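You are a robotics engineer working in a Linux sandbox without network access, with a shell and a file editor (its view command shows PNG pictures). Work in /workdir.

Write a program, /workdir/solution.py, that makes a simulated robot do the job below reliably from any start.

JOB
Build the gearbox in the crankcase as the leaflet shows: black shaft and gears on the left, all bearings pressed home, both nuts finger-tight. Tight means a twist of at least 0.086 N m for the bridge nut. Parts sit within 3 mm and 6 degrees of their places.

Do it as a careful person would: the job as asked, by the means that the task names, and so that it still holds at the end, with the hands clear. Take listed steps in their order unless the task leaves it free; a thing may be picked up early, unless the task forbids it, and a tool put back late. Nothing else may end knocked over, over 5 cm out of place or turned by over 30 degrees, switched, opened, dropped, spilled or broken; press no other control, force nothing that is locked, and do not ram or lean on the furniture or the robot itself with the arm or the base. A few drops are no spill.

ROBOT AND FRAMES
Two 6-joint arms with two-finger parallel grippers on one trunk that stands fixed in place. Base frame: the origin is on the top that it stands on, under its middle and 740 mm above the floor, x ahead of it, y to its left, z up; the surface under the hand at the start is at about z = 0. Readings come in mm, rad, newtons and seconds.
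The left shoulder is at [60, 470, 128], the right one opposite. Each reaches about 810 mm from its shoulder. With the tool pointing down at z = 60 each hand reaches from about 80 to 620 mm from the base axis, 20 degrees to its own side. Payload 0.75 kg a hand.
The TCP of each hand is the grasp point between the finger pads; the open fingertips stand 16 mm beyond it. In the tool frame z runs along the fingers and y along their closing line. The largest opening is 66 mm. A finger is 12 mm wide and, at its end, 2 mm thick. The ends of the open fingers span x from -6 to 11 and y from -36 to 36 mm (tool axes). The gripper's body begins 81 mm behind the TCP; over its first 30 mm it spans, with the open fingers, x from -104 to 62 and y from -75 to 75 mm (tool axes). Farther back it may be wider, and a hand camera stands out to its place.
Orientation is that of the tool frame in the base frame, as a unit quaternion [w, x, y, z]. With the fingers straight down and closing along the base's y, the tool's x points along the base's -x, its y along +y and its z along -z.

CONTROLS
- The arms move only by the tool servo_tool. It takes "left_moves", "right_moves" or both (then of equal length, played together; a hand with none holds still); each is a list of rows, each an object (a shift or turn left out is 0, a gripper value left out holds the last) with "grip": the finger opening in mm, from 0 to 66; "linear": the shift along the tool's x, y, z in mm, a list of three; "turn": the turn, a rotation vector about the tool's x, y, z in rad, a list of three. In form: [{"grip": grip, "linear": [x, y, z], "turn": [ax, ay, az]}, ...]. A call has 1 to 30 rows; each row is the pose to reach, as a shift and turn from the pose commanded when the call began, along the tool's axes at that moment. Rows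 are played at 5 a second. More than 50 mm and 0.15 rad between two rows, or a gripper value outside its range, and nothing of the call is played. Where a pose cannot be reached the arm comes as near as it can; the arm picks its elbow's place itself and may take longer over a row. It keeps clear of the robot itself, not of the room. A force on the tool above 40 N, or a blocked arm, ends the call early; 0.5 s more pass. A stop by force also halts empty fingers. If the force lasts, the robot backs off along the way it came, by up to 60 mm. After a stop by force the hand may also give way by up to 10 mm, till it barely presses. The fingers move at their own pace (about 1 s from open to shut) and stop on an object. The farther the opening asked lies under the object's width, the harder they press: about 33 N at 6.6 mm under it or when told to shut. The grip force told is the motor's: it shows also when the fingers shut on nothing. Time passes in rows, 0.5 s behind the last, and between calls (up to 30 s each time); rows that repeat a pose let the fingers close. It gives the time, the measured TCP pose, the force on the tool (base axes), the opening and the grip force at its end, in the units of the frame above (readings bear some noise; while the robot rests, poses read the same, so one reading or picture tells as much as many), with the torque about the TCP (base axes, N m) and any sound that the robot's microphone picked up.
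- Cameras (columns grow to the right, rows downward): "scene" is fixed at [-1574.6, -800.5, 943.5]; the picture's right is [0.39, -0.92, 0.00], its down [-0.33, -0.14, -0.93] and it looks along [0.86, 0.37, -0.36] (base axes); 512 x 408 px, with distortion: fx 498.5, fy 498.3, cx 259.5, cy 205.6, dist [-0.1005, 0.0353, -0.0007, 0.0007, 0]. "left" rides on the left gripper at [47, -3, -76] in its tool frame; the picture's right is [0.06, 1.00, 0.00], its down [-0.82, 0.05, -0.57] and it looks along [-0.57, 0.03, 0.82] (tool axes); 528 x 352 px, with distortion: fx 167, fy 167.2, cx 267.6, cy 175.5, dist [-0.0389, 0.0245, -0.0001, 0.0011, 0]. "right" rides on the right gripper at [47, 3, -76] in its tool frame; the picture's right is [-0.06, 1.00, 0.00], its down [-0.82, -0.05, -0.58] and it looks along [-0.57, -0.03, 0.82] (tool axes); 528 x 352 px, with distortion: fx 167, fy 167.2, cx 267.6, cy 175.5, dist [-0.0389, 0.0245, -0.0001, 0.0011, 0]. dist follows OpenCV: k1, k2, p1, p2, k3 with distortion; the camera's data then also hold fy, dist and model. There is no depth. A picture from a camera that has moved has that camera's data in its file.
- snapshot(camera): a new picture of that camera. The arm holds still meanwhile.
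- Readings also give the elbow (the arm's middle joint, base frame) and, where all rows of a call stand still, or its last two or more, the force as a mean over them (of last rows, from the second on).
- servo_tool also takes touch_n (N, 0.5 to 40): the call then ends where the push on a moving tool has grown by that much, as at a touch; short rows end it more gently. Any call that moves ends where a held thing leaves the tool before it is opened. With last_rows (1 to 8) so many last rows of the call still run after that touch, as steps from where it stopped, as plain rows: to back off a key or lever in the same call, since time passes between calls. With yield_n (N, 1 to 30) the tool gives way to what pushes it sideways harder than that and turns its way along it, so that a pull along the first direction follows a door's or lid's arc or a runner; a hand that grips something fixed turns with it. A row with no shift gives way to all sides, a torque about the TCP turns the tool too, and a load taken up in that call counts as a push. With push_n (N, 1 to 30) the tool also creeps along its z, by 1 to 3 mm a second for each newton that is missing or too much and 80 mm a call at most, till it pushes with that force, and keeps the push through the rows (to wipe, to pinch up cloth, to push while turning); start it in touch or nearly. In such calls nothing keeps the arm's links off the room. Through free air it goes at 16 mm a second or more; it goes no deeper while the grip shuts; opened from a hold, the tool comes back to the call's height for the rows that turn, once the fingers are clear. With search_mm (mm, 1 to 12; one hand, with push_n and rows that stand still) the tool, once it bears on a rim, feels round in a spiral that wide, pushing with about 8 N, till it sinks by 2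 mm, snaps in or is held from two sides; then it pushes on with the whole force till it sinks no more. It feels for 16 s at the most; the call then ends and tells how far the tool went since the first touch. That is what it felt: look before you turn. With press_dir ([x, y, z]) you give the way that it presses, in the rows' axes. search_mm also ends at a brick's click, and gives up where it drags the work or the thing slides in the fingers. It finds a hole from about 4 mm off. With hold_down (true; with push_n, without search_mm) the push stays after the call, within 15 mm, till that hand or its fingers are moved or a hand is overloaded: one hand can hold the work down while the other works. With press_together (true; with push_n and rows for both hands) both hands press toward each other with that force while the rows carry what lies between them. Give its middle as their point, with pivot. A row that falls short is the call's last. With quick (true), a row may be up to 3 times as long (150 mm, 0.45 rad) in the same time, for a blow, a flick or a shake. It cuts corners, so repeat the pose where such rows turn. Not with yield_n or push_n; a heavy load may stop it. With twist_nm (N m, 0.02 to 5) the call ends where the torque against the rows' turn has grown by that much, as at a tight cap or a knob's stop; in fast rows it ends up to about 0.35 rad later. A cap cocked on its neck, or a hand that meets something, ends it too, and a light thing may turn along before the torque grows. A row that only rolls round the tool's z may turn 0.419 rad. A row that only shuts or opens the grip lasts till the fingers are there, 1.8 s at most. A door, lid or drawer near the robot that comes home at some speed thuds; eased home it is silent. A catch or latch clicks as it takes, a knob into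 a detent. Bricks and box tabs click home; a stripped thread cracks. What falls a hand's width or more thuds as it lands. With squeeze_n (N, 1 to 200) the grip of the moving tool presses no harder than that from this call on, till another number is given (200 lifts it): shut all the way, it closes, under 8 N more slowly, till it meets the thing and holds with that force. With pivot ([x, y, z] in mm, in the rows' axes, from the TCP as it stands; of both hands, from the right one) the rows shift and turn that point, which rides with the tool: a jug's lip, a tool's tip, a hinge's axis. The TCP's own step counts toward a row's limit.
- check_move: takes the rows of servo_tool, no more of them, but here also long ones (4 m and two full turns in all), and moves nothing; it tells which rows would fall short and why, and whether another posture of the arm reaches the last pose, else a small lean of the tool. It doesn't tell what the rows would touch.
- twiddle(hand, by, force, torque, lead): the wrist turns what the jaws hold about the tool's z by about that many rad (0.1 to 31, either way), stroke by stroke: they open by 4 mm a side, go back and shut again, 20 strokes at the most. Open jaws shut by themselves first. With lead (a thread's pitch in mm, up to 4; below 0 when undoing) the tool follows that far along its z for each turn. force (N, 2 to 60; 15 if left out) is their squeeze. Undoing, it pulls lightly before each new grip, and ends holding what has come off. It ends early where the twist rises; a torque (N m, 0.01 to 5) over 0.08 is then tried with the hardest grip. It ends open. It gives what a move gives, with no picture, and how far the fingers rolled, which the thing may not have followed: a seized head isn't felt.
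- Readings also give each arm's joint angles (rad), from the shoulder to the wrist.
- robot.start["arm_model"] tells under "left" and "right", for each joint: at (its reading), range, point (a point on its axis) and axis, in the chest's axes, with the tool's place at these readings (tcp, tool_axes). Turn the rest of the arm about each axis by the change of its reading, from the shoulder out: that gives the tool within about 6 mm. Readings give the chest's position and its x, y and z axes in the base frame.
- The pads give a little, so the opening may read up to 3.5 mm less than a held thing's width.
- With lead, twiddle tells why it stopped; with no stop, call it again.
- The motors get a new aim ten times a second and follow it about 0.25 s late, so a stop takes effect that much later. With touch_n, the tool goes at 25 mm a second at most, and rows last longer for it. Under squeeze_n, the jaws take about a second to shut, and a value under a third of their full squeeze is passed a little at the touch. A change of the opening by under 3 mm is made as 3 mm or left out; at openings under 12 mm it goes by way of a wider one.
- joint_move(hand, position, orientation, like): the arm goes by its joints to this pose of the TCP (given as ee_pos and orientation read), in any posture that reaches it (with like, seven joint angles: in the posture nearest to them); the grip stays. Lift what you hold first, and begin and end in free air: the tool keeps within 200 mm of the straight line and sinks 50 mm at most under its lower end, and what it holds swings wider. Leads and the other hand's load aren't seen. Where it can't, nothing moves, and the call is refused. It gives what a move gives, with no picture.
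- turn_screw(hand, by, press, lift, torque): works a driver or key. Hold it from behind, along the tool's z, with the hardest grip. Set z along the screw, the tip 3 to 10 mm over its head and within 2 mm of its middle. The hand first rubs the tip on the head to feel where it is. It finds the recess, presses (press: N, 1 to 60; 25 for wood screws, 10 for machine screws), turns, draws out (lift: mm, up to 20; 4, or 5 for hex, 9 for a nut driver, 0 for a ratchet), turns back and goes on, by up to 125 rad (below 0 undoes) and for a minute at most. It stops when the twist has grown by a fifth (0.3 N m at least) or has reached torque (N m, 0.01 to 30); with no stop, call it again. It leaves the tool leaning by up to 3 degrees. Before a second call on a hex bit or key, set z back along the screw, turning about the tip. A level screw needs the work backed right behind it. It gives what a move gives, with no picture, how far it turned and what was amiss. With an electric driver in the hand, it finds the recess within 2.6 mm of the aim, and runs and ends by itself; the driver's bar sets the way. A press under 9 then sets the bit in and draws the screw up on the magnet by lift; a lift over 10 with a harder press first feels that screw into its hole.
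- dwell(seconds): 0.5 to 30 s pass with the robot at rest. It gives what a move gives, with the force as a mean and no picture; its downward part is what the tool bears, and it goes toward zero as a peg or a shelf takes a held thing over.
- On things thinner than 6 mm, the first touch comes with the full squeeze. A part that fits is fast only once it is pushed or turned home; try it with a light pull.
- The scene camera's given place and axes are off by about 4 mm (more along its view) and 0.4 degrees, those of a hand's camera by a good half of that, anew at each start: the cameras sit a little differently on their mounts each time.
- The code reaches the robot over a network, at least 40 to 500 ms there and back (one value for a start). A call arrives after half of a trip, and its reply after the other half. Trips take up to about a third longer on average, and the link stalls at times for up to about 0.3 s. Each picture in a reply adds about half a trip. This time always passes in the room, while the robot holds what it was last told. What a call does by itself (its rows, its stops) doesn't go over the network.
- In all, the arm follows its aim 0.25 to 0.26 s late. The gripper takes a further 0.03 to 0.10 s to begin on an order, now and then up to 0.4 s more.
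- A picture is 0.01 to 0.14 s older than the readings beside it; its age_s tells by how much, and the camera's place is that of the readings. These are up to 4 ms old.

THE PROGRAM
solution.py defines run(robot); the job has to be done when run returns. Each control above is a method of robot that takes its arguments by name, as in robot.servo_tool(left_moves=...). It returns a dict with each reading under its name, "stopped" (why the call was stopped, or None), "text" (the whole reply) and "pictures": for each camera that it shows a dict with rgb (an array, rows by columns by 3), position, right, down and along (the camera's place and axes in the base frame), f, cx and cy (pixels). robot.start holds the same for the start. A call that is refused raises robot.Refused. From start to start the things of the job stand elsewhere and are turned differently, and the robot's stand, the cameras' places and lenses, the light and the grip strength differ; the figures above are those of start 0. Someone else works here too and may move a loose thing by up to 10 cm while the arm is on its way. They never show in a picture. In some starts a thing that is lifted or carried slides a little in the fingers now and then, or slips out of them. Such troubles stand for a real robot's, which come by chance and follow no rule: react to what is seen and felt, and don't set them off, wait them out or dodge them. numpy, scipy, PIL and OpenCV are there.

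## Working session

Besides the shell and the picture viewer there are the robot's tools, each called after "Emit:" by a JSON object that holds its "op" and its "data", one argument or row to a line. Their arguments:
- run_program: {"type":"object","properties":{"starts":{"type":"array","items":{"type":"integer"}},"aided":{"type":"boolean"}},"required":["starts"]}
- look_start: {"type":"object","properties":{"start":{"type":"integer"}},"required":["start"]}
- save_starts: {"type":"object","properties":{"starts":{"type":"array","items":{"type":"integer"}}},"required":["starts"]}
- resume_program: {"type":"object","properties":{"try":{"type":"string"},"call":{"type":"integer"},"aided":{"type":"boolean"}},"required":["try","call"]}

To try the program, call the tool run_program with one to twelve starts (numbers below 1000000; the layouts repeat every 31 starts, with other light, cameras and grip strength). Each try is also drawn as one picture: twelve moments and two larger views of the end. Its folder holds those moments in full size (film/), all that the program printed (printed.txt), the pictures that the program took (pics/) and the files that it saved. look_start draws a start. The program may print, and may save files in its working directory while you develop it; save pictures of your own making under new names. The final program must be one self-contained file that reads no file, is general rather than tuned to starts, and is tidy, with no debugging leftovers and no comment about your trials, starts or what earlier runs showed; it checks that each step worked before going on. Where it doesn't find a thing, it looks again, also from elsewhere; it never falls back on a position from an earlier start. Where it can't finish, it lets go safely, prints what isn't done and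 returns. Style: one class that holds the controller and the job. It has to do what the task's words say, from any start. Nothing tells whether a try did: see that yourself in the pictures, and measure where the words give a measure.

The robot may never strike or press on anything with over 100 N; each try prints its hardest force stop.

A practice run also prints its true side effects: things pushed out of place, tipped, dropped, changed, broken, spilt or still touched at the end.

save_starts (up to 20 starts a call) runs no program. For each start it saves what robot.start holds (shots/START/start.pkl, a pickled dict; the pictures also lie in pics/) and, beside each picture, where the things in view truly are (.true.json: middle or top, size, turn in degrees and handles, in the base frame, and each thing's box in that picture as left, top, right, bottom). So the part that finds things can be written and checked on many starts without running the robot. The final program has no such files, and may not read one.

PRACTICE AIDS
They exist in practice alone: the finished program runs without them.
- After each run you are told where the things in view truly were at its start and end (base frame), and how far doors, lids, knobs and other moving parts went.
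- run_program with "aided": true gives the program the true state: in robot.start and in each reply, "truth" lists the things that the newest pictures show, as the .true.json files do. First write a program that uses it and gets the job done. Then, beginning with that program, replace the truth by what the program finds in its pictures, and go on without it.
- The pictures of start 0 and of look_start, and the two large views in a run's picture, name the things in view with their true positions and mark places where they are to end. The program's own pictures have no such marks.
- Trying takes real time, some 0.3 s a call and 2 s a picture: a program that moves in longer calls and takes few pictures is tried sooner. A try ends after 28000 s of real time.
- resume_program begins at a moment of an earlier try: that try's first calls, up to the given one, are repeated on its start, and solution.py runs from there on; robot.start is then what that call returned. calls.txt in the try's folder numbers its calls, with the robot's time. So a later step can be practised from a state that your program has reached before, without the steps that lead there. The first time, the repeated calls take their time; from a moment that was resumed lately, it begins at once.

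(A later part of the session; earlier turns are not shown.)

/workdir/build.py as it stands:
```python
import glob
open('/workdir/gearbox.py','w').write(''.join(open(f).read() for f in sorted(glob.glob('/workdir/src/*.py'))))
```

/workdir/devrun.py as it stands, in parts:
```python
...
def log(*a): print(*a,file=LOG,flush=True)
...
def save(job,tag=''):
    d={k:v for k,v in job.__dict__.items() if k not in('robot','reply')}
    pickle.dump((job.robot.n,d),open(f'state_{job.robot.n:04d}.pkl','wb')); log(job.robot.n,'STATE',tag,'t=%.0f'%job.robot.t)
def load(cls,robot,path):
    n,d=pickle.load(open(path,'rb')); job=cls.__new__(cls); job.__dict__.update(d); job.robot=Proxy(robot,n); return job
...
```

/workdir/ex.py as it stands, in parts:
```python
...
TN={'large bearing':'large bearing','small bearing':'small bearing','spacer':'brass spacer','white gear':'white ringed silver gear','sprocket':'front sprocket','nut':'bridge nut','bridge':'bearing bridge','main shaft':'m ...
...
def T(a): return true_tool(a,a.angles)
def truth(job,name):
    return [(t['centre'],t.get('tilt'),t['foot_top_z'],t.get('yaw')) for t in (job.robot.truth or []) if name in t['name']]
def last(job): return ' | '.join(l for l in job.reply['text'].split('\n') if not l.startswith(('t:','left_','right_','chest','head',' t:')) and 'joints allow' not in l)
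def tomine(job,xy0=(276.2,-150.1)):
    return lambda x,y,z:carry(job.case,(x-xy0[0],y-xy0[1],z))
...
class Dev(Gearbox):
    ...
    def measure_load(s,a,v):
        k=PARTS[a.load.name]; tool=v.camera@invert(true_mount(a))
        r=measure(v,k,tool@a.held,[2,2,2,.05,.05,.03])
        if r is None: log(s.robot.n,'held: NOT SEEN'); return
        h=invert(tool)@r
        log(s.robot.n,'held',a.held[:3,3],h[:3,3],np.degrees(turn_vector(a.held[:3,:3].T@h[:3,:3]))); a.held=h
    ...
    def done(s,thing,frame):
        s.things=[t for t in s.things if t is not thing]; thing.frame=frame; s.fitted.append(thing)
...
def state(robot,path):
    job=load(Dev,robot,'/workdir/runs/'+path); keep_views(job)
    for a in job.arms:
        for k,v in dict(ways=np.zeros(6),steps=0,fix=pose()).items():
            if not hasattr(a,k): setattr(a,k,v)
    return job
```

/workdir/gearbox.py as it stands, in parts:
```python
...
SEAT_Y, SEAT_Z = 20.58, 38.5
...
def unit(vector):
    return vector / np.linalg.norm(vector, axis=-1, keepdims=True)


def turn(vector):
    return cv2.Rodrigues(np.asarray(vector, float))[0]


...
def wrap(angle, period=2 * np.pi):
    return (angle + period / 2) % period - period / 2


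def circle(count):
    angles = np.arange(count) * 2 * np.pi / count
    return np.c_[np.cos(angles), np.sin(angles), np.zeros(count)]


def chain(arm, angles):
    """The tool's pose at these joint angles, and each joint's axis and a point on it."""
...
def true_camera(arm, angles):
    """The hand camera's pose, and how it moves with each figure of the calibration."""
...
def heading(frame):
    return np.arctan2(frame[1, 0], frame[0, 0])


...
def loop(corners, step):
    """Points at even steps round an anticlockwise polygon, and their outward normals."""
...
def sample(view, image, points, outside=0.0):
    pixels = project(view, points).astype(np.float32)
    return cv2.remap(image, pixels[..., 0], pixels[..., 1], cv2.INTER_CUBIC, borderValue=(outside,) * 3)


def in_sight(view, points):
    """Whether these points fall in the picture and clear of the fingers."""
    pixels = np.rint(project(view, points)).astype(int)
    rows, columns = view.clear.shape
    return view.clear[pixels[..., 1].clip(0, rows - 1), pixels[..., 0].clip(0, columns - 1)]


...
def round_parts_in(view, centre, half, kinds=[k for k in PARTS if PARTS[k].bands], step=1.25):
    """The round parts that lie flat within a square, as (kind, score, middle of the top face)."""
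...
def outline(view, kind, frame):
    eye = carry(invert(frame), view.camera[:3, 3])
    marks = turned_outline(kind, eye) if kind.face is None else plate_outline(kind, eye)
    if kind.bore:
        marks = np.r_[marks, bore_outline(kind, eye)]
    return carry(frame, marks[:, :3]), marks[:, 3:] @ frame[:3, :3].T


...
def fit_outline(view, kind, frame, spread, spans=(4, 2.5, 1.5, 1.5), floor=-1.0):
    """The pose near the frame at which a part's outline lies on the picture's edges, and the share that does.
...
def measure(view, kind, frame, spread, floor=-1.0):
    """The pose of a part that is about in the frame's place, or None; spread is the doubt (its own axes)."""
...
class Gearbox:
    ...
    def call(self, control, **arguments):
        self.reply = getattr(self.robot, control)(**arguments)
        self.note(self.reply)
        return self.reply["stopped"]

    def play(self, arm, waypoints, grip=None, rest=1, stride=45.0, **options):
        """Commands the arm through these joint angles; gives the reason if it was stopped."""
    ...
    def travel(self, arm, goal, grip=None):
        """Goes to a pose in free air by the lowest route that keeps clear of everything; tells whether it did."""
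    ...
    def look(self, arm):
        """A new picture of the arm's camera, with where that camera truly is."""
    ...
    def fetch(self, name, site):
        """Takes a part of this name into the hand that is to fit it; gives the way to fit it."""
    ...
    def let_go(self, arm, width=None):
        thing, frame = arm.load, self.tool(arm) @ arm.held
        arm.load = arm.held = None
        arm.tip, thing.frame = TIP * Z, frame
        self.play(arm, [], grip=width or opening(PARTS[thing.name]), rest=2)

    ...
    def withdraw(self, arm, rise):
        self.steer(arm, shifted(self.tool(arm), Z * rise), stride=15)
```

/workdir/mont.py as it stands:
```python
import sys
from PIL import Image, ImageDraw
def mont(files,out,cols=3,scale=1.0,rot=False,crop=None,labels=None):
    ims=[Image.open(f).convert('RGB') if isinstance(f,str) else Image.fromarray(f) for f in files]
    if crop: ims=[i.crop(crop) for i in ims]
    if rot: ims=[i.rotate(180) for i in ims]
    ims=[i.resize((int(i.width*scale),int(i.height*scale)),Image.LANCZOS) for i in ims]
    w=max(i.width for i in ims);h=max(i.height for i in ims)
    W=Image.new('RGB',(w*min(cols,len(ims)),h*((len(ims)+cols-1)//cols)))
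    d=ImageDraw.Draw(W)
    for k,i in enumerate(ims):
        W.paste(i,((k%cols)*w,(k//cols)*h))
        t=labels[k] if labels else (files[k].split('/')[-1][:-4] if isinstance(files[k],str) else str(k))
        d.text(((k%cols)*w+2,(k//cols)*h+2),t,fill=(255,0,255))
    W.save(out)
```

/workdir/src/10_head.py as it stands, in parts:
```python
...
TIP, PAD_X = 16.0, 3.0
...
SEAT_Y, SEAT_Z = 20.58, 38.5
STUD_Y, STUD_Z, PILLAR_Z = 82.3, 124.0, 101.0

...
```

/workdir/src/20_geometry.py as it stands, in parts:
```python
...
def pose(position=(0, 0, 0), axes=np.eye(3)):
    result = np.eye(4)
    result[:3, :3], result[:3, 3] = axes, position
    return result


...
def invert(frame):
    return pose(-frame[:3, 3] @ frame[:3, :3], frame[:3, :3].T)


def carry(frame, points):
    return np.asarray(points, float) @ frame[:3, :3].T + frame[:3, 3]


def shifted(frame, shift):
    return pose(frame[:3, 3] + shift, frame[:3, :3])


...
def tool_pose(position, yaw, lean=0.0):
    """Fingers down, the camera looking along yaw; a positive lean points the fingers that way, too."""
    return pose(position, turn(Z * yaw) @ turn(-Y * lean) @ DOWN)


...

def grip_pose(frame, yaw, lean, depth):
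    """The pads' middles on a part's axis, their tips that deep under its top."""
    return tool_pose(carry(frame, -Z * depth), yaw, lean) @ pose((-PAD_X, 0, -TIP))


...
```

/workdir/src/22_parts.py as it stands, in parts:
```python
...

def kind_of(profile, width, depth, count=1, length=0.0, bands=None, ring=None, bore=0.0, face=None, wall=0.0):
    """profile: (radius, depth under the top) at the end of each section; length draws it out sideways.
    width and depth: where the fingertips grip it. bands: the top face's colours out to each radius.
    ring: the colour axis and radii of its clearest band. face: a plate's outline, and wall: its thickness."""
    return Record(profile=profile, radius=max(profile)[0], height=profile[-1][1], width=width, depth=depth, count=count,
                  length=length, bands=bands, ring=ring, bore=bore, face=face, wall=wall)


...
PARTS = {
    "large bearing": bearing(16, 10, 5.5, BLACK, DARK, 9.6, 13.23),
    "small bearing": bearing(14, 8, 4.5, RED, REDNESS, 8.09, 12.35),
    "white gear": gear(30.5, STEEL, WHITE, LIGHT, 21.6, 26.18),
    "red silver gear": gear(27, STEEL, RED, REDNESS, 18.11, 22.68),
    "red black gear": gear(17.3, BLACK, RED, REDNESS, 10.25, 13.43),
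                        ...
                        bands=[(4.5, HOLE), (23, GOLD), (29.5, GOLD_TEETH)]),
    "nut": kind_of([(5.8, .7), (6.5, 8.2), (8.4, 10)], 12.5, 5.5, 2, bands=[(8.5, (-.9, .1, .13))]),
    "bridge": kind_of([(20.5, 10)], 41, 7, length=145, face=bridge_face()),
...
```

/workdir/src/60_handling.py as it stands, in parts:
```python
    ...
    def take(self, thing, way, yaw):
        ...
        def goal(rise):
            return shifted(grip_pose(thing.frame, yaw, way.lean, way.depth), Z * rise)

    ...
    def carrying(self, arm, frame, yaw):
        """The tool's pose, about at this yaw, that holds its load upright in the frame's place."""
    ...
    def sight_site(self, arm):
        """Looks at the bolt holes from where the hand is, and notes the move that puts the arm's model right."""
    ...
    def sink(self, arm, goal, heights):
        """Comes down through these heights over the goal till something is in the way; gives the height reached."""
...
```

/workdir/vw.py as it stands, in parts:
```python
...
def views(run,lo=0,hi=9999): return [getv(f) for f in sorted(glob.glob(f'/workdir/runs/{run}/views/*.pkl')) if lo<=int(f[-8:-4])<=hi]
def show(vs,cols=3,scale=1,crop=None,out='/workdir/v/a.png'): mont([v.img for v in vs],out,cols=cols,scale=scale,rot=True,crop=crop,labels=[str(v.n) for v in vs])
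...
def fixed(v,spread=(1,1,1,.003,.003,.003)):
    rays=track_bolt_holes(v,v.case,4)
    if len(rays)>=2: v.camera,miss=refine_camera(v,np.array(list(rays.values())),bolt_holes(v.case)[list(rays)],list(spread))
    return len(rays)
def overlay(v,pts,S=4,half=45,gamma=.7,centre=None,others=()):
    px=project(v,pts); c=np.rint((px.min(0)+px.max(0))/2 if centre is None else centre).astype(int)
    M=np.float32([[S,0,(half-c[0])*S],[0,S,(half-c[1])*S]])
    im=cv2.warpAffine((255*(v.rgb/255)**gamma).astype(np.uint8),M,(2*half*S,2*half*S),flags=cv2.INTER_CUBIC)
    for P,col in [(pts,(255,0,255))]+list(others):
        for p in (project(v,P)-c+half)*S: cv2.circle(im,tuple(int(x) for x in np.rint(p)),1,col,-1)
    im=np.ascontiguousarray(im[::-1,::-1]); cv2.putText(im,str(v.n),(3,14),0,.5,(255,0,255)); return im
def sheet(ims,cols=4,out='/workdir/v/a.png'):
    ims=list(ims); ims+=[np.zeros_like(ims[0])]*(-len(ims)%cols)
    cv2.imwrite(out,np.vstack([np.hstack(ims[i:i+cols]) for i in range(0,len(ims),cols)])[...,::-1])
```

```bash
cd /workdir
python3 - <<'EOF'
import re
p='src/20_geometry.py'; s=open(p).read()
s=s.replace('''def grip_pose(frame, yaw, lean, depth):
    """The pads' middles on a part's axis, their tips that deep under its top."""
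    return tool_pose(carry(frame, -Z * depth), yaw, lean) @ pose((-PAD_X, 0, -TIP))''','''def grip_pose(frame, yaw, lean, depth, pad=PAD_X):
    """The pads' middles on a part's axis, their tips that deep under its top."""
    return tool_pose(carry(frame, -Z * depth), yaw, lean) @ pose((-pad, 0, -TIP))''')
open(p,'w').write(s)
p='src/60_handling.py'; s=open(p).read()
s=s.replace("grip_pose(thing.frame, yaw, way.lean, way.depth), Z * rise)","grip_pose(thing.frame, yaw, way.lean, way.depth, kind.pad), Z * rise)")
open(p,'w').write(s)
p='src/22_parts.py'; s=open(p).read()
s=s.replace("face=None, wall=0.0):","face=None, wall=0.0,\n            pad=PAD_X):").replace("face=face, wall=wall)","face=face, wall=wall, pad=pad)")
s=s.replace("12.5, 5.5, 2, bands=[(8.5, (-.9, .1, .13))])","12.5, 5.5, 2, bands=[(8.5, (-.9, .1, .13))], pad=0)")
s=s.replace("REDNESS, 8.09, 12.35)","REDNESS, 8.19, 12.5)")
open(p,'w').write(s)
p='src/10_head.py'; s=open(p).read()
s=s.replace("82.3, 124.0, 101.0","82.3, 124.0, 100.0")
open(p,'w').write(s)
EOF
cat > solution.py <<'EOF'
import sys; sys.path.insert(0,'/workdir')
from ex import *
def run(robot):
    job=state(robot,'039_start14/state_0573.pkl'); L,R=job.arms; m=tomine(job); job.verbose=False
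    name='nut'; k=PARTS[name]; top=120
    for side in (-1,):
        site=Record(frame=job.case@pose((0,side*STUD_Y,top)),rise=STUD_Z+k.height+12-top,leans=(0,),depth=k.depth,upright=60)
        job.verbose=False
        way=job.fetch(name,site); a=way.arm; th=a.load; log('width',a.width)
        entry=STUD_Z+k.height-top; job.verbose=True
        job.travel(a,job.carrying(a,shifted(site.frame,Z*site.rise),way.yaw)); job.measure_load(a,job.sight_site(a)); log(truth(job,'nut'))
        goal=job.carrying(a,site.frame,way.yaw); a.tip=carry(a.held,-Z*k.height)
        h=job.sink(a,goal,entry+np.array([7,3,.5,-1,-2.5,-4])); job.sight_site(a); log('reached',h,'entry',entry,truth(job,'nut'))
        save(job)
        for by in (3,10,31,31):
            q0=a.angles.copy(); t0=job.robot.t
            job.call('twiddle',hand=a.side,by=by,lead=1.25,torque=.15); a.command=a.angles.copy()
            log(job.robot.n,'twiddle',by,last(job),'dt',job.robot.t-t0,'j7',q0[5],a.angles[5],'w',a.width,'tip',carry(invert(site.frame)@invert(a.fix)@T(a),TIP*Z),a.force); job.sight_site(a); log(truth(job,'nut'))
        save(job)
EOF
python3 build.py
```

```text
(no output)
```

Emit:
{"op": "resume_program", "data": {
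  "try": "039_start14",
  "call": 573,
  "aided": true
}}

```text
start 14: the program ran to its end; ended at 1265 s after 24 calls; force stops 0; side effects: none; picture: runs/040_start14/film.png
truly, at the start (base frame, mm): main shaft middle [458.0, 136.0, 42.0], turned -152.0 degrees; output shaft middle [406.0, 35.0, 56.0], turned -90.0 degrees; white ringed silver gear middle [91.0, -311.0, 6.0], turned -103.0 degrees; red ringed black gear middle [244.0, 16.0, 6.0], turned -74.0 degrees; red ringed silver gear middle [297.0, -295.0, 6.0], turned 49.0 degrees; yellow ringed black gear middle [156.0, 198.0, 6.0], turned 27.0 degrees; yellow ringed silver gear middle [89.0, -182.0, 6.0], turned -163.0 degrees; blue ringed black gear middle [163.0, -2.0, 6.0], turned -61.0 degrees; blue ringed silver gear middle [190.0, -354.0, 6.0], turned 34.0 degrees; brass spacer middle [445.0, -29.0, 4.0], turned -43.0 degrees; bearing bridge middle [157.0, -640.0, 5.0], turned 161.0 degrees; front sprocket middle [407.0, -417.0, 6.0], turned -122.0 degrees; large bearing middle [333.0, -19.0, 5.0], turned -83.0 degrees; large bearing middle [283.0, 83.0, 5.0], turned 22.0 degrees; small bearing middle [313.0, 141.0, 4.0], turned -81.0 degrees; bridge nut middle [385.0, -333.0, 5.0], turned 109.0 degrees
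truly, at the end (base frame, mm): output shaft middle [276.0, -170.0, 80.0], turned 165.0 degrees; white ringed silver gear middle [276.0, -170.0, 49.0], turned -102.0 degrees; red ringed silver gear middle [276.0, -171.0, 61.0], turned 16.0 degrees; yellow ringed silver gear middle [276.0, -171.0, 73.0], turned 167.0 degrees; blue ringed silver gear middle [276.0, -171.0, 85.0], turned 81.0 degrees; bearing bridge middle [276.0, -150.0, 105.0], turned -90.0 degrees; front sprocket middle [407.0, -417.0, 6.0], turned -122.0 degrees; small bearing middle [276.0, -171.0, 108.0], turned -49.0 degrees; bridge nut middle [276.0, -232.0, 115.0], turned 38.0 degrees; small bearing middle [276.0, -130.0, 108.0], turned -128.0 degrees; leaflet middle [609.0, -185.0, 133.0], turned -89.0 degrees; shaft board middle [405.0, 68.0, 8.0], turned -91.0 degrees
```

```bash
cd /workdir; cut -c1-430 runs/040_start14/log.txt | tail -52; ls runs/040_start14/views | tr '\n' ' '
```

```text
573 TAKE right nut [ 388.  -331.8   10. ] yaw 1.31 lean 0.00
575 located nut [ 0.6  0.2 -0. ]
width 11.0
582 held [ 0.1  0.  10. ] [ 0.8 -0.2 10.7] [ 0. -0. -0.]
[([276.0, -233.0, 142.0], 1, [137.0, 147.0], 75.0)]
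583   lower 21.0 [ 0.2 -0.3 -1.1] [0.3 0.3 3. ] 
584   lower 17.0 [-0.7  0.1 -0.8] [0.1 0.6 2.2] 
585   lower 14.5 [-0.2  0.6  0.1] [1.4 1.4 2.1] 
586   lower 13.0 [-0.1  0.7  0.7] [0.5 0.7 2.2] 
587   lower 11.5 [-0.1  0.6  0.2] [0.4 1.6 3.1] 
588   lower 10.0 [ 0.1 -0.1  0.3] [0.5 1.1 2.8] 
reached 10.291177445861408 entry 14.0 [([275.0, -232.0, 126.0], 0, [121.0, 131.0], 75.0)]
589 STATE  t=1090
590 twiddle 3 fingers rolled: 3.002 | strokes: 3 dt 22.200000000000045 j7 0.008192275854336545 0.9017336211069736 w 39.4 tip [0.2 0.1 0.8] [-2.9 -0.8 -0.9]
[([276.0, -232.0, 122.0], 0, [117.0, 127.0], -96.0), ([326.0, -561.0, 5.0], 0, [0.0, 10.0], 166.0)]
592 twiddle 10 fingers rolled: 10.001 | strokes: 5 dt 39.700000000000045 j7 0.9021436990490439 1.4618281698175608 w 19.4 tip [ 0.8  0.4 -1.3] [-0.3 -1.2  0. ]
[([276.0, -232.0, 120.0], 0, [115.0, 125.0], 52.0)]
594 twiddle 31 fingers rolled: 20.071 | strokes: 7 dt 68.20000000000005 j7 1.4609182942750454 2.6324622673816673 w 19.4 tip [ 0.7 -0.  -4.1] [-0.7 -1.7 -0.5]
[([276.0, -232.0, 116.0], 0, [111.0, 121.0], -15.0)]
596 STOPPED twiddle the twist at the wrist rose to the torque asked for
596 twiddle 31 fingers rolled: 5.655 | strokes: 4 | stopped: the twist at the wrist rose to the torque asked for dt 43.899999999999864 j7 2.6307899926991056 2.8016948571426052 w 40.1 tip [ 1.   1.5 -4.3] [-1.2 -1.6 -1.4]
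[([276.0, -232.0, 115.0], 0, [110.0, 120.0], 38.0)]
597 STATE  t=1264
0575.pkl 0582.pkl 0589.pkl 0591.pkl 0593.pkl 0595.pkl 0597.pkl 
```

```bash
cd /workdir; grep -A22 "### 596" runs/040_start14/texts.txt | grep -v "left_\|chest" | cut -c1-200; python3 - <<'EOF'
from vw import *
vs=views('040_start14',575,597)
print([t for t in vs[-1].truth if 'nut' in t['name']])
show(vs,cols=4,scale=1.9,crop=(185,80,345,240))
EOF
ls runs/040_start14 runs/040_start14/film | head -30
```

```text
### 596 twiddle {'hand': 'right', 'by': 31, 'lead': 1.25, 'torque': 0.15} 
 t: 1264.1
right_ee_pos: [276.0, -233.4, 132.4]
right_orientation: [-0.009, 0.842, 0.539, -0.033]
right_wrist_force: [-1.2, -1.6, -1.4]
right_mean force: [-1.5, -1.25, -1.49]
right_torque: [0.1, -0.15, -0.08]
right_gripper_width: 40.1
right_grasp_force: 0.1
right_joint angles: [0.81, -0.037, 0.0, 1.941, 0.035, 1.297, 2.801]
right_elbow: [93.9, -435.1, 429.9]
fingers rolled: 5.655
[{'name': 'bridge nut', 'centre': [276.0, -232.0, 115.0], 'size': [17.0, 17.0, 10.0], 'yaw': 38.0, 'tilt': 0, 'foot_top_z': [110.0, 120.0]}]
runs/040_start14:
calls.txt
film
film.png
log.txt
pics
printed.txt
solution.py
state_0589.pkl
state_0597.pkl
texts.txt
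views

runs/040_start14/film:
00_893s.png
01_941s.png
02_941s.png
03_991s.png
04_991s.png
05_1045s.png
06_1045s.png
07_1112s.png
08_1112s.png
09_1220s.png
10_1220s.png
11_1265s.png
```

View /workdir/v/a.png

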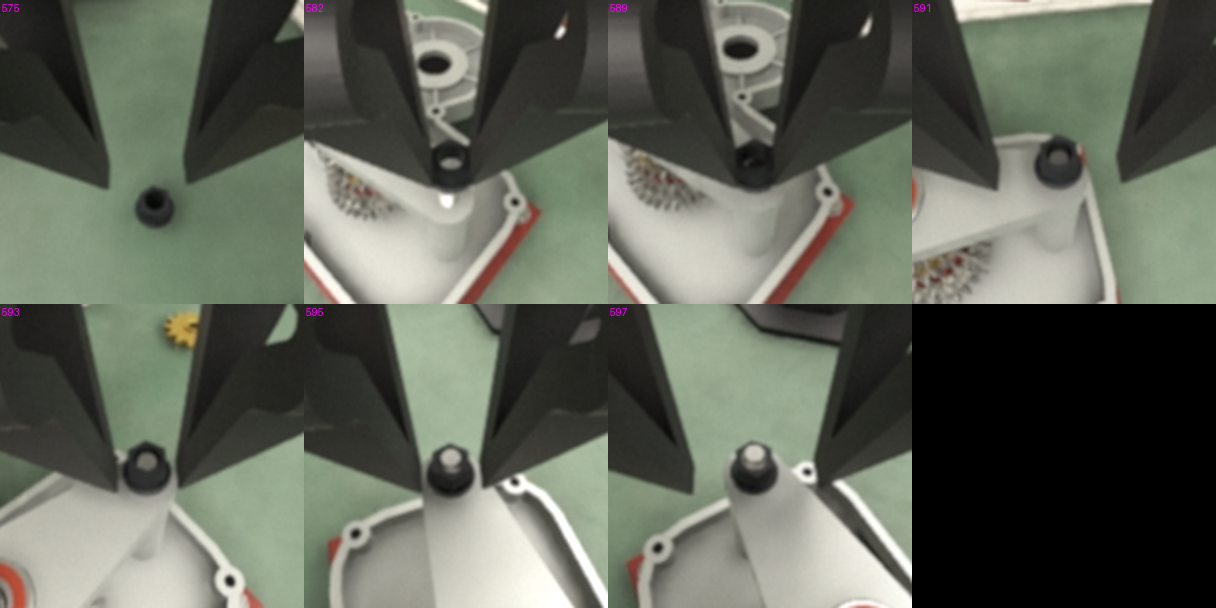

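```bash
cd /workdir; cat > solution.py <<'EOF'
import sys; sys.path.insert(0,'/workdir')
from ex import *
def run(robot):
    job=state(robot,'040_start14/state_0597.pkl'); L,R=job.arms; m=tomine(job); job.verbose=False; a=R
    th=a.load; a.load=a.held=None; job.done(th,job.case@pose((0,-STUD_Y,120)))
    def roll(d,**o):
        q=a.command.copy(); q[5]+=d; job.play(a,[q],rest=3,**o)
    s=np.sign(chain(a,a.angles)[1][5]@-Z)
    log('sign',s,heading(T(a)))
    roll(-s*np.pi/3); job.play(a,[],grip=0,rest=4,squeeze_n=200)
    for i in range(14):
        job.look(a); log(i,'w %.1f q %.4f cmd %.4f'%(a.width,a.angles[5],a.command[5]),job.reply['right_torque'],job.reply['right_grasp_force'],truth(job,'nut')[0][3],last(job)); roll(s*.015)
    for i in range(26):
        job.look(a); log(i,'w %.1f q %.4f cmd %.4f'%(a.width,a.angles[5],a.command[5]),job.reply['right_torque'],truth(job,'nut')[0][3],last(job)); roll(-s*.02)
EOF
python3 build.py
```

```text
(no output)
```

Emit:
{"op": "resume_program", "data": {
  "try": "040_start14",
  "call": 597,
  "aided": true
}}

```text
start 14: the program ran to its end; ended at 1363 s after 82 calls; force stops 0; side effects: gb nut is still touched; picture: runs/041_start14/film.png
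truly, at the start (base frame, mm): main shaft middle [458.0, 136.0, 42.0], turned -152.0 degrees; output shaft middle [406.0, 35.0, 56.0], turned -90.0 degrees; white ringed silver gear middle [91.0, -311.0, 6.0], turned -103.0 degrees; red ringed black gear middle [244.0, 16.0, 6.0], turned -74.0 degrees; red ringed silver gear middle [297.0, -295.0, 6.0], turned 49.0 degrees; yellow ringed black gear middle [156.0, 198.0, 6.0], turned 27.0 degrees; yellow ringed silver gear middle [89.0, -182.0, 6.0], turned -163.0 degrees; blue ringed black gear middle [163.0, -2.0, 6.0], turned -61.0 degrees; blue ringed silver gear middle [190.0, -354.0, 6.0], turned 34.0 degrees; brass spacer middle [445.0, -29.0, 4.0], turned -43.0 degrees; bearing bridge middle [157.0, -640.0, 5.0], turned 161.0 degrees; front sprocket middle [407.0, -417.0, 6.0], turned -122.0 degrees; large bearing middle [333.0, -19.0, 5.0], turned -83.0 degrees; large bearing middle [283.0, 83.0, 5.0], turned 22.0 degrees; small bearing middle [313.0, 141.0, 4.0], turned -81.0 degrees; bridge nut middle [385.0, -333.0, 5.0], turned 109.0 degrees
truly, at the end (base frame, mm): main shaft middle [276.0, -129.0, 73.0], turned 171.0 degrees; output shaft middle [276.0, -171.0, 80.0], turned 165.0 degrees; white ringed silver gear middle [276.0, -170.0, 49.0], turned -102.0 degrees; red ringed black gear middle [276.0, -129.0, 61.0], turned -58.0 degrees; red ringed silver gear middle [276.0, -171.0, 61.0], turned 16.0 degrees; yellow ringed black gear middle [276.0, -130.0, 73.0], turned 13.0 degrees; yellow ringed silver gear middle [276.0, -171.0, 73.0], turned 167.0 degrees; blue ringed black gear middle [276.0, -130.0, 85.0], turned -104.0 degrees; blue ringed silver gear middle [276.0, -171.0, 85.0],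 turned 81.0 degrees; bearing bridge middle [276.0, -150.0, 105.0], turned -90.0 degrees; front sprocket middle [407.0, -417.0, 6.0], turned -122.0 degrees; large bearing middle [276.0, -129.0, 35.0], turned -37.0 degrees; small bearing middle [276.0, -171.0, 108.0], turned -49.0 degrees; bridge nut middle [276.0, -232.0, 115.0], turned 38.0 degrees; small bearing middle [276.0, -129.0, 108.0], turned -128.0 degrees; leaflet middle [609.0, -185.0, 133.0], turned -89.0 degrees
```

```bash
cd /workdir; cut -c1-130 runs/041_start14/log.txt | tail -52
```

```text
sign 1.0 1.1404650310037905
0 w 11.0 q 1.7496 cmd 1.7545 [0.0, -0.06, 0.05] 31.9 38.0 
1 w 11.0 q 1.7532 cmd 1.7695 [0.02, 0.07, 0.14] 32.0 38.0 
2 w 11.0 q 1.7687 cmd 1.7845 [-0.03, 0.04, 0.2] 31.9 38.0 
3 w 11.0 q 1.7790 cmd 1.7995 [-0.18, 0.05, 0.21] 32.6 37.0 
4 w 11.2 q 1.7946 cmd 1.8145 [0.08, -0.01, 0.17] 32.7 37.0 
5 w 11.2 q 1.8038 cmd 1.8295 [-0.14, 0.1, 0.22] 32.0 37.0 
6 w 11.2 q 1.8248 cmd 1.8445 [0.03, 0.02, 0.23] 32.3 37.0 
7 w 11.2 q 1.8370 cmd 1.8595 [0.03, 0.07, 0.25] 31.6 36.0 
8 w 11.3 q 1.8474 cmd 1.8745 [-0.06, -0.07, 0.24] 32.3 36.0 
9 w 11.3 q 1.8695 cmd 1.8895 [-0.05, 0.14, 0.26] 32.0 36.0 
10 w 11.3 q 1.8805 cmd 1.9045 [-0.02, 0.08, 0.25] 31.7 36.0 
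11 w 11.4 q 1.8968 cmd 1.9195 [0.1, -0.18, 0.25] 32.0 35.0 
12 w 11.4 q 1.9182 cmd 1.9345 [-0.04, 0.07, 0.23] 32.4 35.0 
13 w 11.5 q 1.9290 cmd 1.9495 [-0.01, 0.08, 0.19] 31.8 35.0 
0 w 11.5 q 1.9404 cmd 1.9645 [-0.07, 0.01, 0.19] 35.0 
1 w 11.5 q 1.9334 cmd 1.9445 [-0.11, 0.0, 0.15] 35.0 
2 w 11.4 q 1.9202 cmd 1.9245 [-0.01, 0.08, 0.06] 35.0 
3 w 11.3 q 1.9086 cmd 1.9045 [0.0, 0.1, 0.04] 35.0 
4 w 11.2 q 1.8777 cmd 1.8845 [-0.07, 0.11, 0.08] 34.0 
5 w 11.0 q 1.8678 cmd 1.8645 [0.05, 0.02, 0.01] 34.0 
6 w 11.0 q 1.8440 cmd 1.8445 [0.03, 0.12, 0.04] 34.0 
7 w 11.0 q 1.8303 cmd 1.8245 [0.16, 0.0, -0.06] 34.0 
8 w 11.0 q 1.8128 cmd 1.8045 [0.06, -0.07, -0.04] 34.0 
9 w 11.0 q 1.7944 cmd 1.7845 [-0.13, 0.11, -0.01] 35.0 
10 w 11.0 q 1.7750 cmd 1.7645 [0.13, -0.18, -0.07] 35.0 
11 w 11.0 q 1.7594 cmd 1.7445 [-0.18, 0.01, -0.07] 35.0 
12 w 11.0 q 1.7415 cmd 1.7245 [0.11, -0.15, -0.03] 35.0 
13 w 11.0 q 1.7230 cmd 1.7045 [-0.2, 0.1, -0.11] 35.0 
14 w 11.0 q 1.7121 cmd 1.6845 [0.11, -0.04, -0.17] 35.0 
15 w 11.0 q 1.6848 cmd 1.6645 [0.13, -0.02, -0.18] 35.0 
16 w 11.0 q 1.6671 cmd 1.6445 [0.13, -0.01, -0.21] 36.0 
17 w 11.0 q 1.6487 cmd 1.6245 [0.14, -0.13, -0.22] 36.0 
18 w 11.0 q 1.6284 cmd 1.6045 [0.12, -0.04, -0.19] 36.0 
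19 w 11.2 q 1.6122 cmd 1.5845 [0.2, -0.08, -0.22] 36.0 
20 w 11.2 q 1.5875 cmd 1.5645 [0.1, -0.02, -0.25] 37.0 
21 w 11.2 q 1.5703 cmd 1.5445 [0.15, -0.08, -0.2] 37.0 
22 w 11.3 q 1.5487 cmd 1.5245 [-0.05, 0.04, -0.25] 37.0 
23 w 11.3 q 1.5308 cmd 1.5045 [0.07, -0.06, -0.19] 37.0 
24 w 11.4 q 1.5040 cmd 1.4845 [0.1, -0.02, -0.18] 38.0 
25 w 11.4 q 1.4849 cmd 1.4645 [0.13, -0.03, -0.18] 38.0 
```

```bash
cd /workdir; for r in runs/0{18,19,20}_start10; do grep -h "grasp_force" $r/texts.txt | awk '$2>15{print $1,int($2+.5)}' | sort | uniq -c | sort -rn | head -3; done
cat > solution.py <<'EOF'
import sys; sys.path.insert(0,'/workdir')
from ex import *
def run(robot):
    job=state(robot,'040_start14/state_0597.pkl'); L,R=job.arms; m=tomine(job); job.verbose=False; a=R
    th=a.load; a.load=a.held=None; job.done(th,job.case@pose((0,-STUD_Y,120))); a.tip=TIP*Z; job.withdraw(a,25)
    name='sprocket'; k=PARTS[name]; top=125
    site=Record(frame=job.case@pose((-.2,-SEAT_Y,top)),rise=128.5+k.height+12-top,leans=(0,.15,.3),depth=k.depth,upright=20)
    way=job.fetch(name,site); a=way.arm; th=a.load; log('width',a.width)
    entry=128.5+k.height-top; job.verbose=True
    job.travel(a,job.carrying(a,shifted(site.frame,Z*site.rise),way.yaw)); job.measure_load(a,job.sight_site(a)); log(truth(job,'sprocket'),truth(job,'output'))
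    save(job)
    goal=job.carrying(a,site.frame,way.yaw); a.tip=carry(a.held,-Z*k.height)
    h=job.sink(a,goal,entry+np.array([7,2.5,-.5,-3,-6,-9,-12,-15])); job.sight_site(a); log('reached',h,'entry',entry,truth(job,'sprocket'),truth(job,'output'))
    for i in range(10):
        if h<3: break
        job.withdraw(a,2.5); axis=pose(site.frame[:3,3]); goal=axis@pose(axes=turn(Z*.105))@invert(axis)@goal
        h=job.sink(a,goal,[x for x in h-np.array([0,3,6,9,12,15]) if x>2]+[.5]); job.sight_site(a); log('reached',h,truth(job,TN[name]),truth(job,'output'))
    job.let_go(a); job.withdraw(a,25); job.sight_site(a); log(truth(job,'sprocket'),truth(job,'output'))
    save(job)
EOF
python3 build.py
```

```text
     30 left_grasp_force: 33
      4 left_grasp_force: 32
      3 left_grasp_force: 34
      2 left_grasp_force: 33
      1 left_grasp_force: 24
     11 left_grasp_force: 33
      2 left_grasp_force: 34
      1 left_grasp_force: 23
```

Emit:
{"op": "resume_program", "data": {
  "try": "040_start14",
  "call": 597,
  "aided": true
}}

```text
start 14: the program ran to its end; ended at 1311 s after 29 calls; force stops 0; side effects: none; picture: runs/042_start14/film.png
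truly, at the start (base frame, mm): main shaft middle [458.0, 136.0, 42.0], turned -152.0 degrees; output shaft middle [406.0, 35.0, 56.0], turned -90.0 degrees; white ringed silver gear middle [91.0, -311.0, 6.0], turned -103.0 degrees; red ringed black gear middle [244.0, 16.0, 6.0], turned -74.0 degrees; red ringed silver gear middle [297.0, -295.0, 6.0], turned 49.0 degrees; yellow ringed black gear middle [156.0, 198.0, 6.0], turned 27.0 degrees; yellow ringed silver gear middle [89.0, -182.0, 6.0], turned -163.0 degrees; blue ringed black gear middle [163.0, -2.0, 6.0], turned -61.0 degrees; blue ringed silver gear middle [190.0, -354.0, 6.0], turned 34.0 degrees; brass spacer middle [445.0, -29.0, 4.0], turned -43.0 degrees; bearing bridge middle [157.0, -640.0, 5.0], turned 161.0 degrees; front sprocket middle [407.0, -417.0, 6.0], turned -122.0 degrees; large bearing middle [333.0, -19.0, 5.0], turned -83.0 degrees; large bearing middle [283.0, 83.0, 5.0], turned 22.0 degrees; small bearing middle [313.0, 141.0, 4.0], turned -81.0 degrees; bridge nut middle [385.0, -333.0, 5.0], turned 109.0 degrees
truly, at the end (base frame, mm): main shaft middle [276.0, -129.0, 73.0], turned 170.0 degrees; output shaft middle [276.0, -171.0, 80.0], turned 166.0 degrees; white ringed silver gear middle [276.0, -170.0, 49.0], turned -102.0 degrees; bearing bridge middle [276.0, -150.0, 105.0], turned -90.0 degrees; front sprocket middle [276.0, -171.0, 118.0], turned -14.0 degrees; bridge nut middle [276.0, -232.0, 115.0], turned 38.0 degrees; small bearing middle [276.0, -130.0, 108.0], turned -128.0 degrees; shaft board middle [405.0, 68.0, 8.0], turned -91.0 degrees; leaflet middle [609.0, -185.0, 133.0], turned -89.0 degrees
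```

```bash
cd /workdir; cut -c1-170 runs/042_start14/log.txt | tail -62; ls runs/042_start14/views | tr '\n' ' '
```

```text
598 TAKE right sprocket [ 410.6 -415.6   12. ] yaw -0.26 lean 0.00
600 located sprocket [1.1 0.5 0. ]
width 58.2
608 held [3.4 0.  7.2] [ 1.9 -0.8 11. ] [ 1.1 -1.3  0.4]
[([276.0, -172.0, 144.0], 1, [137.0, 151.0], -16.0)] []
608 STATE  t=1288
609   lower 22.5 [-0.2  0.2 -1.4] [ 0.2 -0.1  1.3] 
610   lower 18.0 [-0.3  0.3  0.3] [0.6 2.  2.2] 
611   lower 15.0 [ 0.4 -1.  -0.9] [1.2 2.1 1.6] 
612   lower 12.5 [ 0.2 -0.4 -1.2] [1.4 2.5 1.1] 
613   lower 9.5 [ 0.3 -0.3  1.1] [0.  1.2 8.8] 
614   lower 6.5 [0.6 0.3 4. ] [ 0.3  1.  12.4] 
reached 10.517407968469627 entry 15.5 [([276.0, -172.0, 133.0], 2, [126.0, 140.0], -16.0)] [([276.0, -170.0, 80.0], 0, [31.0, 128.0], 165.0)]
617   lower 10.5 [0.1 0.7 0.9] [ 3.2  4.3 -1.6] 
618   lower 7.5 [0.4 0.7 2.5] [2.5 4.1 1.2] 
619   lower 7.5 [0.3 0.4 2.4] [-0.8 -0.4  4.3] 
620   lower 7.5 [ 0.8  1.2 -1.1] [1.7 2.9 1.3] 
621   lower 4.5 [ 0.7  1.2 -0.2] [2.9 4.7 2.9] 
622   lower 0.5 [0.9 1.  0.5] [1.9 5.2 3.5] 
reached 1.0439913979957396 [([276.0, -171.0, 124.0], 2, [116.0, 131.0], -10.0)] [([276.0, -171.0, 80.0], 0, [31.0, 128.0], 166.0)]
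[([276.0, -171.0, 118.0], 0, [112.0, 124.0], -14.0)] [([276.0, -171.0, 80.0], 0, [31.0, 128.0], 166.0)]
626 STATE  t=1310
0600.pkl 0608.pkl 0615.pkl 0623.pkl 0626.pkl 
```

```bash
cd /workdir; python3 - <<'EOF'
from vw import *
vs=views('042_start14',600,626)
print([t for t in vs[-1].truth if 'sprocket' in t['name']])
ims=[]
for v in vs[0],vs[1],vs[-1]:
    t=[t for t in v.truth if 'sprocket' in t['name']][0]
    c=np.array(t['centre'])+Z*6
    if v.n>600: fixed(v); c=carry(v.case,c-(276.2,-150.1,0))
    else: c=c+(4,2,0)
    f=pose(c,turn(Z*np.radians(t['yaw'])))
    r=measure(v,PARTS['sprocket'],f,[2,2,2,.03,.03,.1]); print(v.n,r[:3,3]-c,np.degrees(wrap(heading(r)-heading(f),2*np.pi/13)))
    ims.append(overlay(v,outline(v,PARTS['sprocket'],r)[0],S=3.2,half=70) if 0 else overlay(v,outline(v,PARTS['sprocket'],r)[0],S=3,half=70))
sheet(ims,3)
EOF
```

```text
[{'name': 'front sprocket', 'centre': [276.0, -171.0, 118.0], 'size': [59.0, 59.0, 12.0], 'yaw': -14.0, 'tilt': 0, 'foot_top_z': [112.0, 124.0]}]
600 [ 0.5  -0.26  0.5 ] 0.6026816035595326
608 [ 0.22  2.05 -3.1 ] 0.5456786037013186
626 [ 0.48  2.39 -3.23] 0.17550845160306816
```

View /workdir/v/a.png

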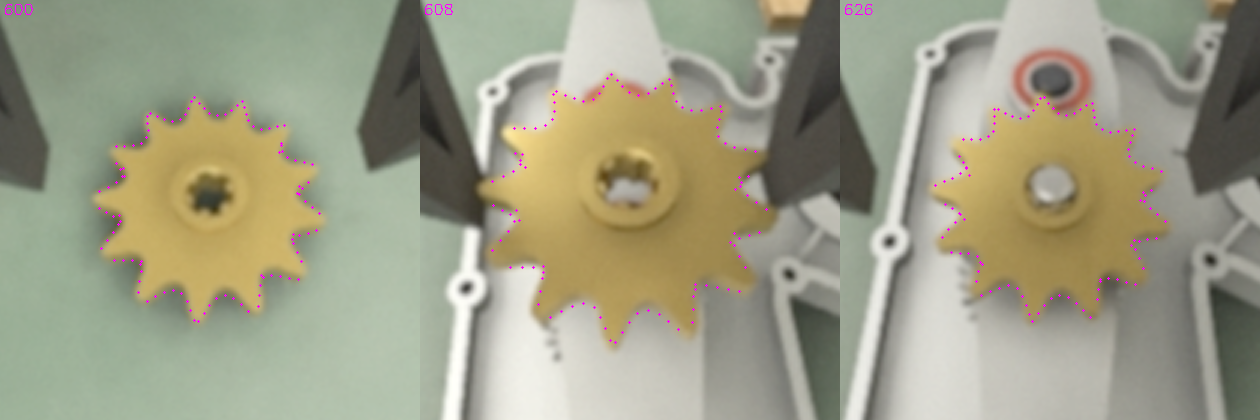

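```bash
cd /workdir; cat > an20.py <<'EOF'
from vw import *
import copy,itertools
vs=views('042_start14',600,626)
data=[]
for v in vs[0],vs[1],vs[-1]:
    t=[t for t in v.truth if 'sprocket' in t['name']][0]
    c=np.array(t['centre'])+Z*6
    if v.n>600: fixed(v); c=carry(v.case,c-(276.2,-150.1,0))
    else: c=c+(4.5,1.8,0)
    data.append((v,pose(c,turn(Z*np.radians(t['yaw'])))))
for v in views('036_start14'):
    if np.linalg.norm(v.camera[:2,3]-(410,-416))<130 and in_sight(v,np.array([411.5,-415,6])): data.append((v,data[0][1]))
print([v.n for v,_ in data])
def kind(d0,wall,root,tip,e):
    k=copy.copy(PARTS['sprocket']); a=np.arange(260)*2*np.pi/260
    k.face=loop(circle(260)*(root+(tip-root)*(1-np.abs(np.sin(6.5*a)))**e)[:,None]-d0*Z,2.3); k.wall=wall; return k
res=[]
for d0,wall in ((2.5,9.5),(4,8),(5,7),(6,6),(7,5),(4,6),(5,5),(3,6)):
  for root,tip,e in ((23.3,30,1.2),(23,30,1.2),(22.7,30,1),(23,30.4,1),(23,30,.8),(22.6,30.2,.8)):
    k=kind(d0,wall,root,tip,e); out=[]
    for v,f in data:
        r,s=fit_outline(v,k,f,[2,2,2,.01,.01,.05]); out.append((s,(r[:3,3]-f[:3,3])[2]))
    out=np.array(out); res.append((out[:,0].mean(),d0,wall,root,tip,e,out[:,1]))
for r in sorted(res,key=lambda r:-r[0])[:14]: print('%.3f'%r[0],r[1:6],r[6])
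EOF
python3 an20.py
```

```text
[600, 608, 626, 395, 397, 401, 407]
0.932 (3, 6, 23, 30.4, 1) [ 1.78 -1.75 -1.87  1.86  3.57 -0.16  0.86]
0.931 (4, 6, 23, 30.4, 1) [ 2.69 -1.02 -1.08  2.79  4.45  0.35  1.78]
0.927 (5, 5, 23, 30.4, 1) [3.98 0.15 0.06 4.31 5.86 1.16 3.23]
0.919 (6, 6, 23, 30.4, 1) [4.41 0.49 0.26 4.54 6.09 1.21 3.62]
0.918 (3, 6, 22.7, 30, 1) [ 3.23 -0.95 -1.08  2.89  5.52 -0.63  1.11]
0.918 (5, 5, 22.6, 30.2, 0.8) [ 3.55 -0.17  0.34  3.8   4.84  1.14  3.1 ]
0.913 (4, 6, 22.7, 30, 1) [ 4.11 -0.16 -0.31  3.75  6.38 -0.01  2.04]
0.912 (5, 5, 23, 30, 0.8) [ 2.87 -0.78 -0.43  3.39  4.31  0.31  2.98]
0.910 (5, 5, 22.7, 30, 1) [5.44 0.94 1.09 5.24 7.57 1.66 3.52]
0.906 (6, 6, 22.6, 30.2, 0.8) [3.98 0.35 0.75 4.16 5.22 0.77 3.66]
0.906 (3, 6, 22.6, 30.2, 0.8) [ 1.26 -2.18 -1.7   1.49  2.81 -0.88  0.85]
0.904 (3, 6, 23.3, 30, 1.2) [ 2.73 -1.24 -0.87  2.75  4.4   0.05  0.84]
0.903 (4, 6, 22.6, 30.2, 0.8) [ 2.15 -1.34 -0.9   2.39  3.61 -0.22  1.77]
0.902 (3, 6, 23, 30, 1.2) [ 3.4  -0.92 -0.79  3.81  5.38  0.22  1.17]
```

```bash
cd /workdir; cp -r src src_v2
python3 - <<'EOF'
from vw import *
import json,time
for run,off in (('008_start10',None),('008_start14',None)):
    vs=views(run); n,d=pickle.load(open(sorted(glob.glob(f'runs/{run}/state_*.pkl'))[-1],'rb'))
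    arms={a.side:a for a in d['arms']}; case=d['case']; print(run,len(vs),case[:3,3])
    tr={}
    for v in vs:
        for t in v.truth or []: tr[(t['name'],tuple(t['centre']))]=t
    y0=49.8 if '10' in run else -150.1
    for t in tr.values():
        if any(k in t['name'] for k in('shaft','bridge','leaflet')):
            c=carry(case,np.array(t['centre'])-(276.2,y0,0)); cols=[]
            if 'bearing bridge' in t['name']: c=c+turn(Z*np.radians(t['yaw']))[:,0]*50+5*Z
            if 'board' in t['name']: c=c+8*Z
            for v in vs:
                v.camera=true_camera(arms[v.side],v.angles)[0]
                if in_sight(v,c) and unit(c-v.camera[:3,3])[2]<-.5: cols.append(sample(v,v.colours,c[None,None])[0,0])
            if cols: cols=np.array(cols); print(t['name'],t['centre'],t['size'],len(cols),np.percentile(cols,[5,50,95],axis=0).round(2).tolist())
    t0=time.time(); round_parts_in(vs[5],vs[5].camera[:3,3]*(1,1,0),300); print('round',time.time()-t0)
for s in range(20):
    tr={}
    for f in glob.glob(f'shots/{s}/pics/*.true.json'):
        j=json.load(open(f)); j=j if isinstance(j,list) else j.get('things',j)
        for t in j: tr[t['name']]=t
    print(s,[(k[:6],[int(x) for x in t['centre']],t.get('yaw'),t.get('tilt')) for k,t in tr.items() if k in('leaflet','main shaft','shaft board')])
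EOF
```

```text
008_start10 31 [275.7   53.82   0.  ]
round 1.275282859802246
008_start14 39 [ 277.89 -149.63    0.  ]
round 1.103567361831665
0 [('main s', [478, 319, 11], -140.0, 97)]
1 [('main s', [392, 263, 42], 76.0, 0)]
2 [('main s', [565, 411, 42], -143.0, 0)]
3 [('main s', [464, 393, 42], -98.0, 0)]
4 [('main s', [342, 293, 17], -79.0, 82)]
5 [('main s', [384, 158, 42], 69.0, 0)]
6 [('main s', [338, 130, 42], 59.0, 0)]
7 [('main s', [427, 387, 49], -109.0, 0)]
8 [('main s', [486, 348, 42], -43.0, 0)]
9 [('main s', [458, 228, 42], 139.0, 0)]
10 [('main s', [354, 311, 42], 119.0, 0)]
11 [('main s', [397, 170, 49], -91.0, 0)]
12 [('main s', [513, 306, 42], -141.0, 0)]
13 [('main s', [405, 359, 49], -97.0, 0)]
14 [('main s', [458, 136, 42], -152.0, 0)]
15 [('main s', [407, 408, 11], -155.0, 97)]
16 [('main s', [403, 176, 42], -81.0, 0)]
17 [('main s', [248, 165, 42], -170.0, 0)]
18 []
19 [('main s', [556, 163, 42], -100.0, 0)]
```

```bash
cd /workdir; python3 - <<'EOF'
import json,glob
from PIL import Image
from mont import mont
import numpy as np
ims=[]
for s in (4,0,15):
    for f in sorted(glob.glob(f'shots/{s}/pics/*.true.json')):
        j=json.load(open(f)); j=j if isinstance(j,list) else j.get('things',j)
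        for t in j:
            if t['name']=='main shaft':
                print(s,f.split('/')[-1],t)
                b=t.get('box')
                if 'left' in f and b:
                    cx,cy=(b[0]+b[2])//2,(b[1]+b[3])//2
                    ims.append(np.array(Image.open(f.replace('.true.json','.png')).convert('RGB').crop((cx-50,cy-50,cx+50,cy+50))))
mont(ims,'v/a.png',cols=3,scale=3.5,rot=True)
EOF
```

```text
4 000_left.true.json {'name': 'main shaft', 'centre': [342.0, 293.0, 17.0], 'size': [28.0, 27.0, 83.0], 'yaw': -79.0, 'tilt': 82, 'foot_top_z': [-6.0, 41.0], 'box': [310, 85, 324, 127]}
4 000_right.true.json {'name': 'main shaft', 'centre': [342.0, 293.0, 17.0], 'size': [28.0, 27.0, 83.0], 'yaw': -79.0, 'tilt': 82, 'foot_top_z': [-6.0, 41.0], 'box': [440, 79, 480, 129]}
4 000_scene.true.json {'name': 'main shaft', 'centre': [342.0, 293.0, 17.0], 'size': [28.0, 27.0, 83.0], 'yaw': -79.0, 'tilt': 82, 'foot_top_z': [-6.0, 41.0], 'box': [213, 220, 219, 227]}
0 000_left.true.json {'name': 'main shaft', 'centre': [478.0, 319.0, 11.0], 'size': [28.0, 27.0, 83.0], 'yaw': -140.0, 'tilt': 97, 'foot_top_z': [-12.0, 34.0], 'box': [187, 122, 216, 141]}
0 000_right.true.json {'name': 'main shaft', 'centre': [478.0, 319.0, 11.0], 'size': [28.0, 27.0, 83.0], 'yaw': -140.0, 'tilt': 97, 'foot_top_z': [-12.0, 34.0], 'box': [577, 81, 681, 124]}
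0 000_scene.true.json {'name': 'main shaft', 'centre': [478.0, 319.0, 11.0], 'size': [28.0, 27.0, 83.0], 'yaw': -140.0, 'tilt': 97, 'foot_top_z': [-12.0, 34.0], 'box': [209, 206, 220, 212]}
15 000_left.true.json {'name': 'main shaft', 'centre': [407.0, 408.0, 11.0], 'size': [28.0, 27.0, 83.0], 'yaw': -155.0, 'tilt': 97, 'foot_top_z': [-13.0, 35.0], 'box': [400, 120, 448, 147]}
15 000_right.true.json {'name': 'main shaft', 'centre': [407.0, 408.0, 11.0], 'size': [28.0, 27.0, 83.0], 'yaw': -155.0, 'tilt': 97, 'foot_top_z': [-13.0, 35.0], 'box': [614, 113, 676, 139]}
15 000_scene.true.json {'name': 'main shaft', 'centre': [407.0, 408.0, 11.0], 'size': [28.0, 27.0, 83.0], 'yaw': -155.0, 'tilt': 97, 'foot_top_z': [-13.0, 35.0], 'box': [220, 202, 231, 206]}
```

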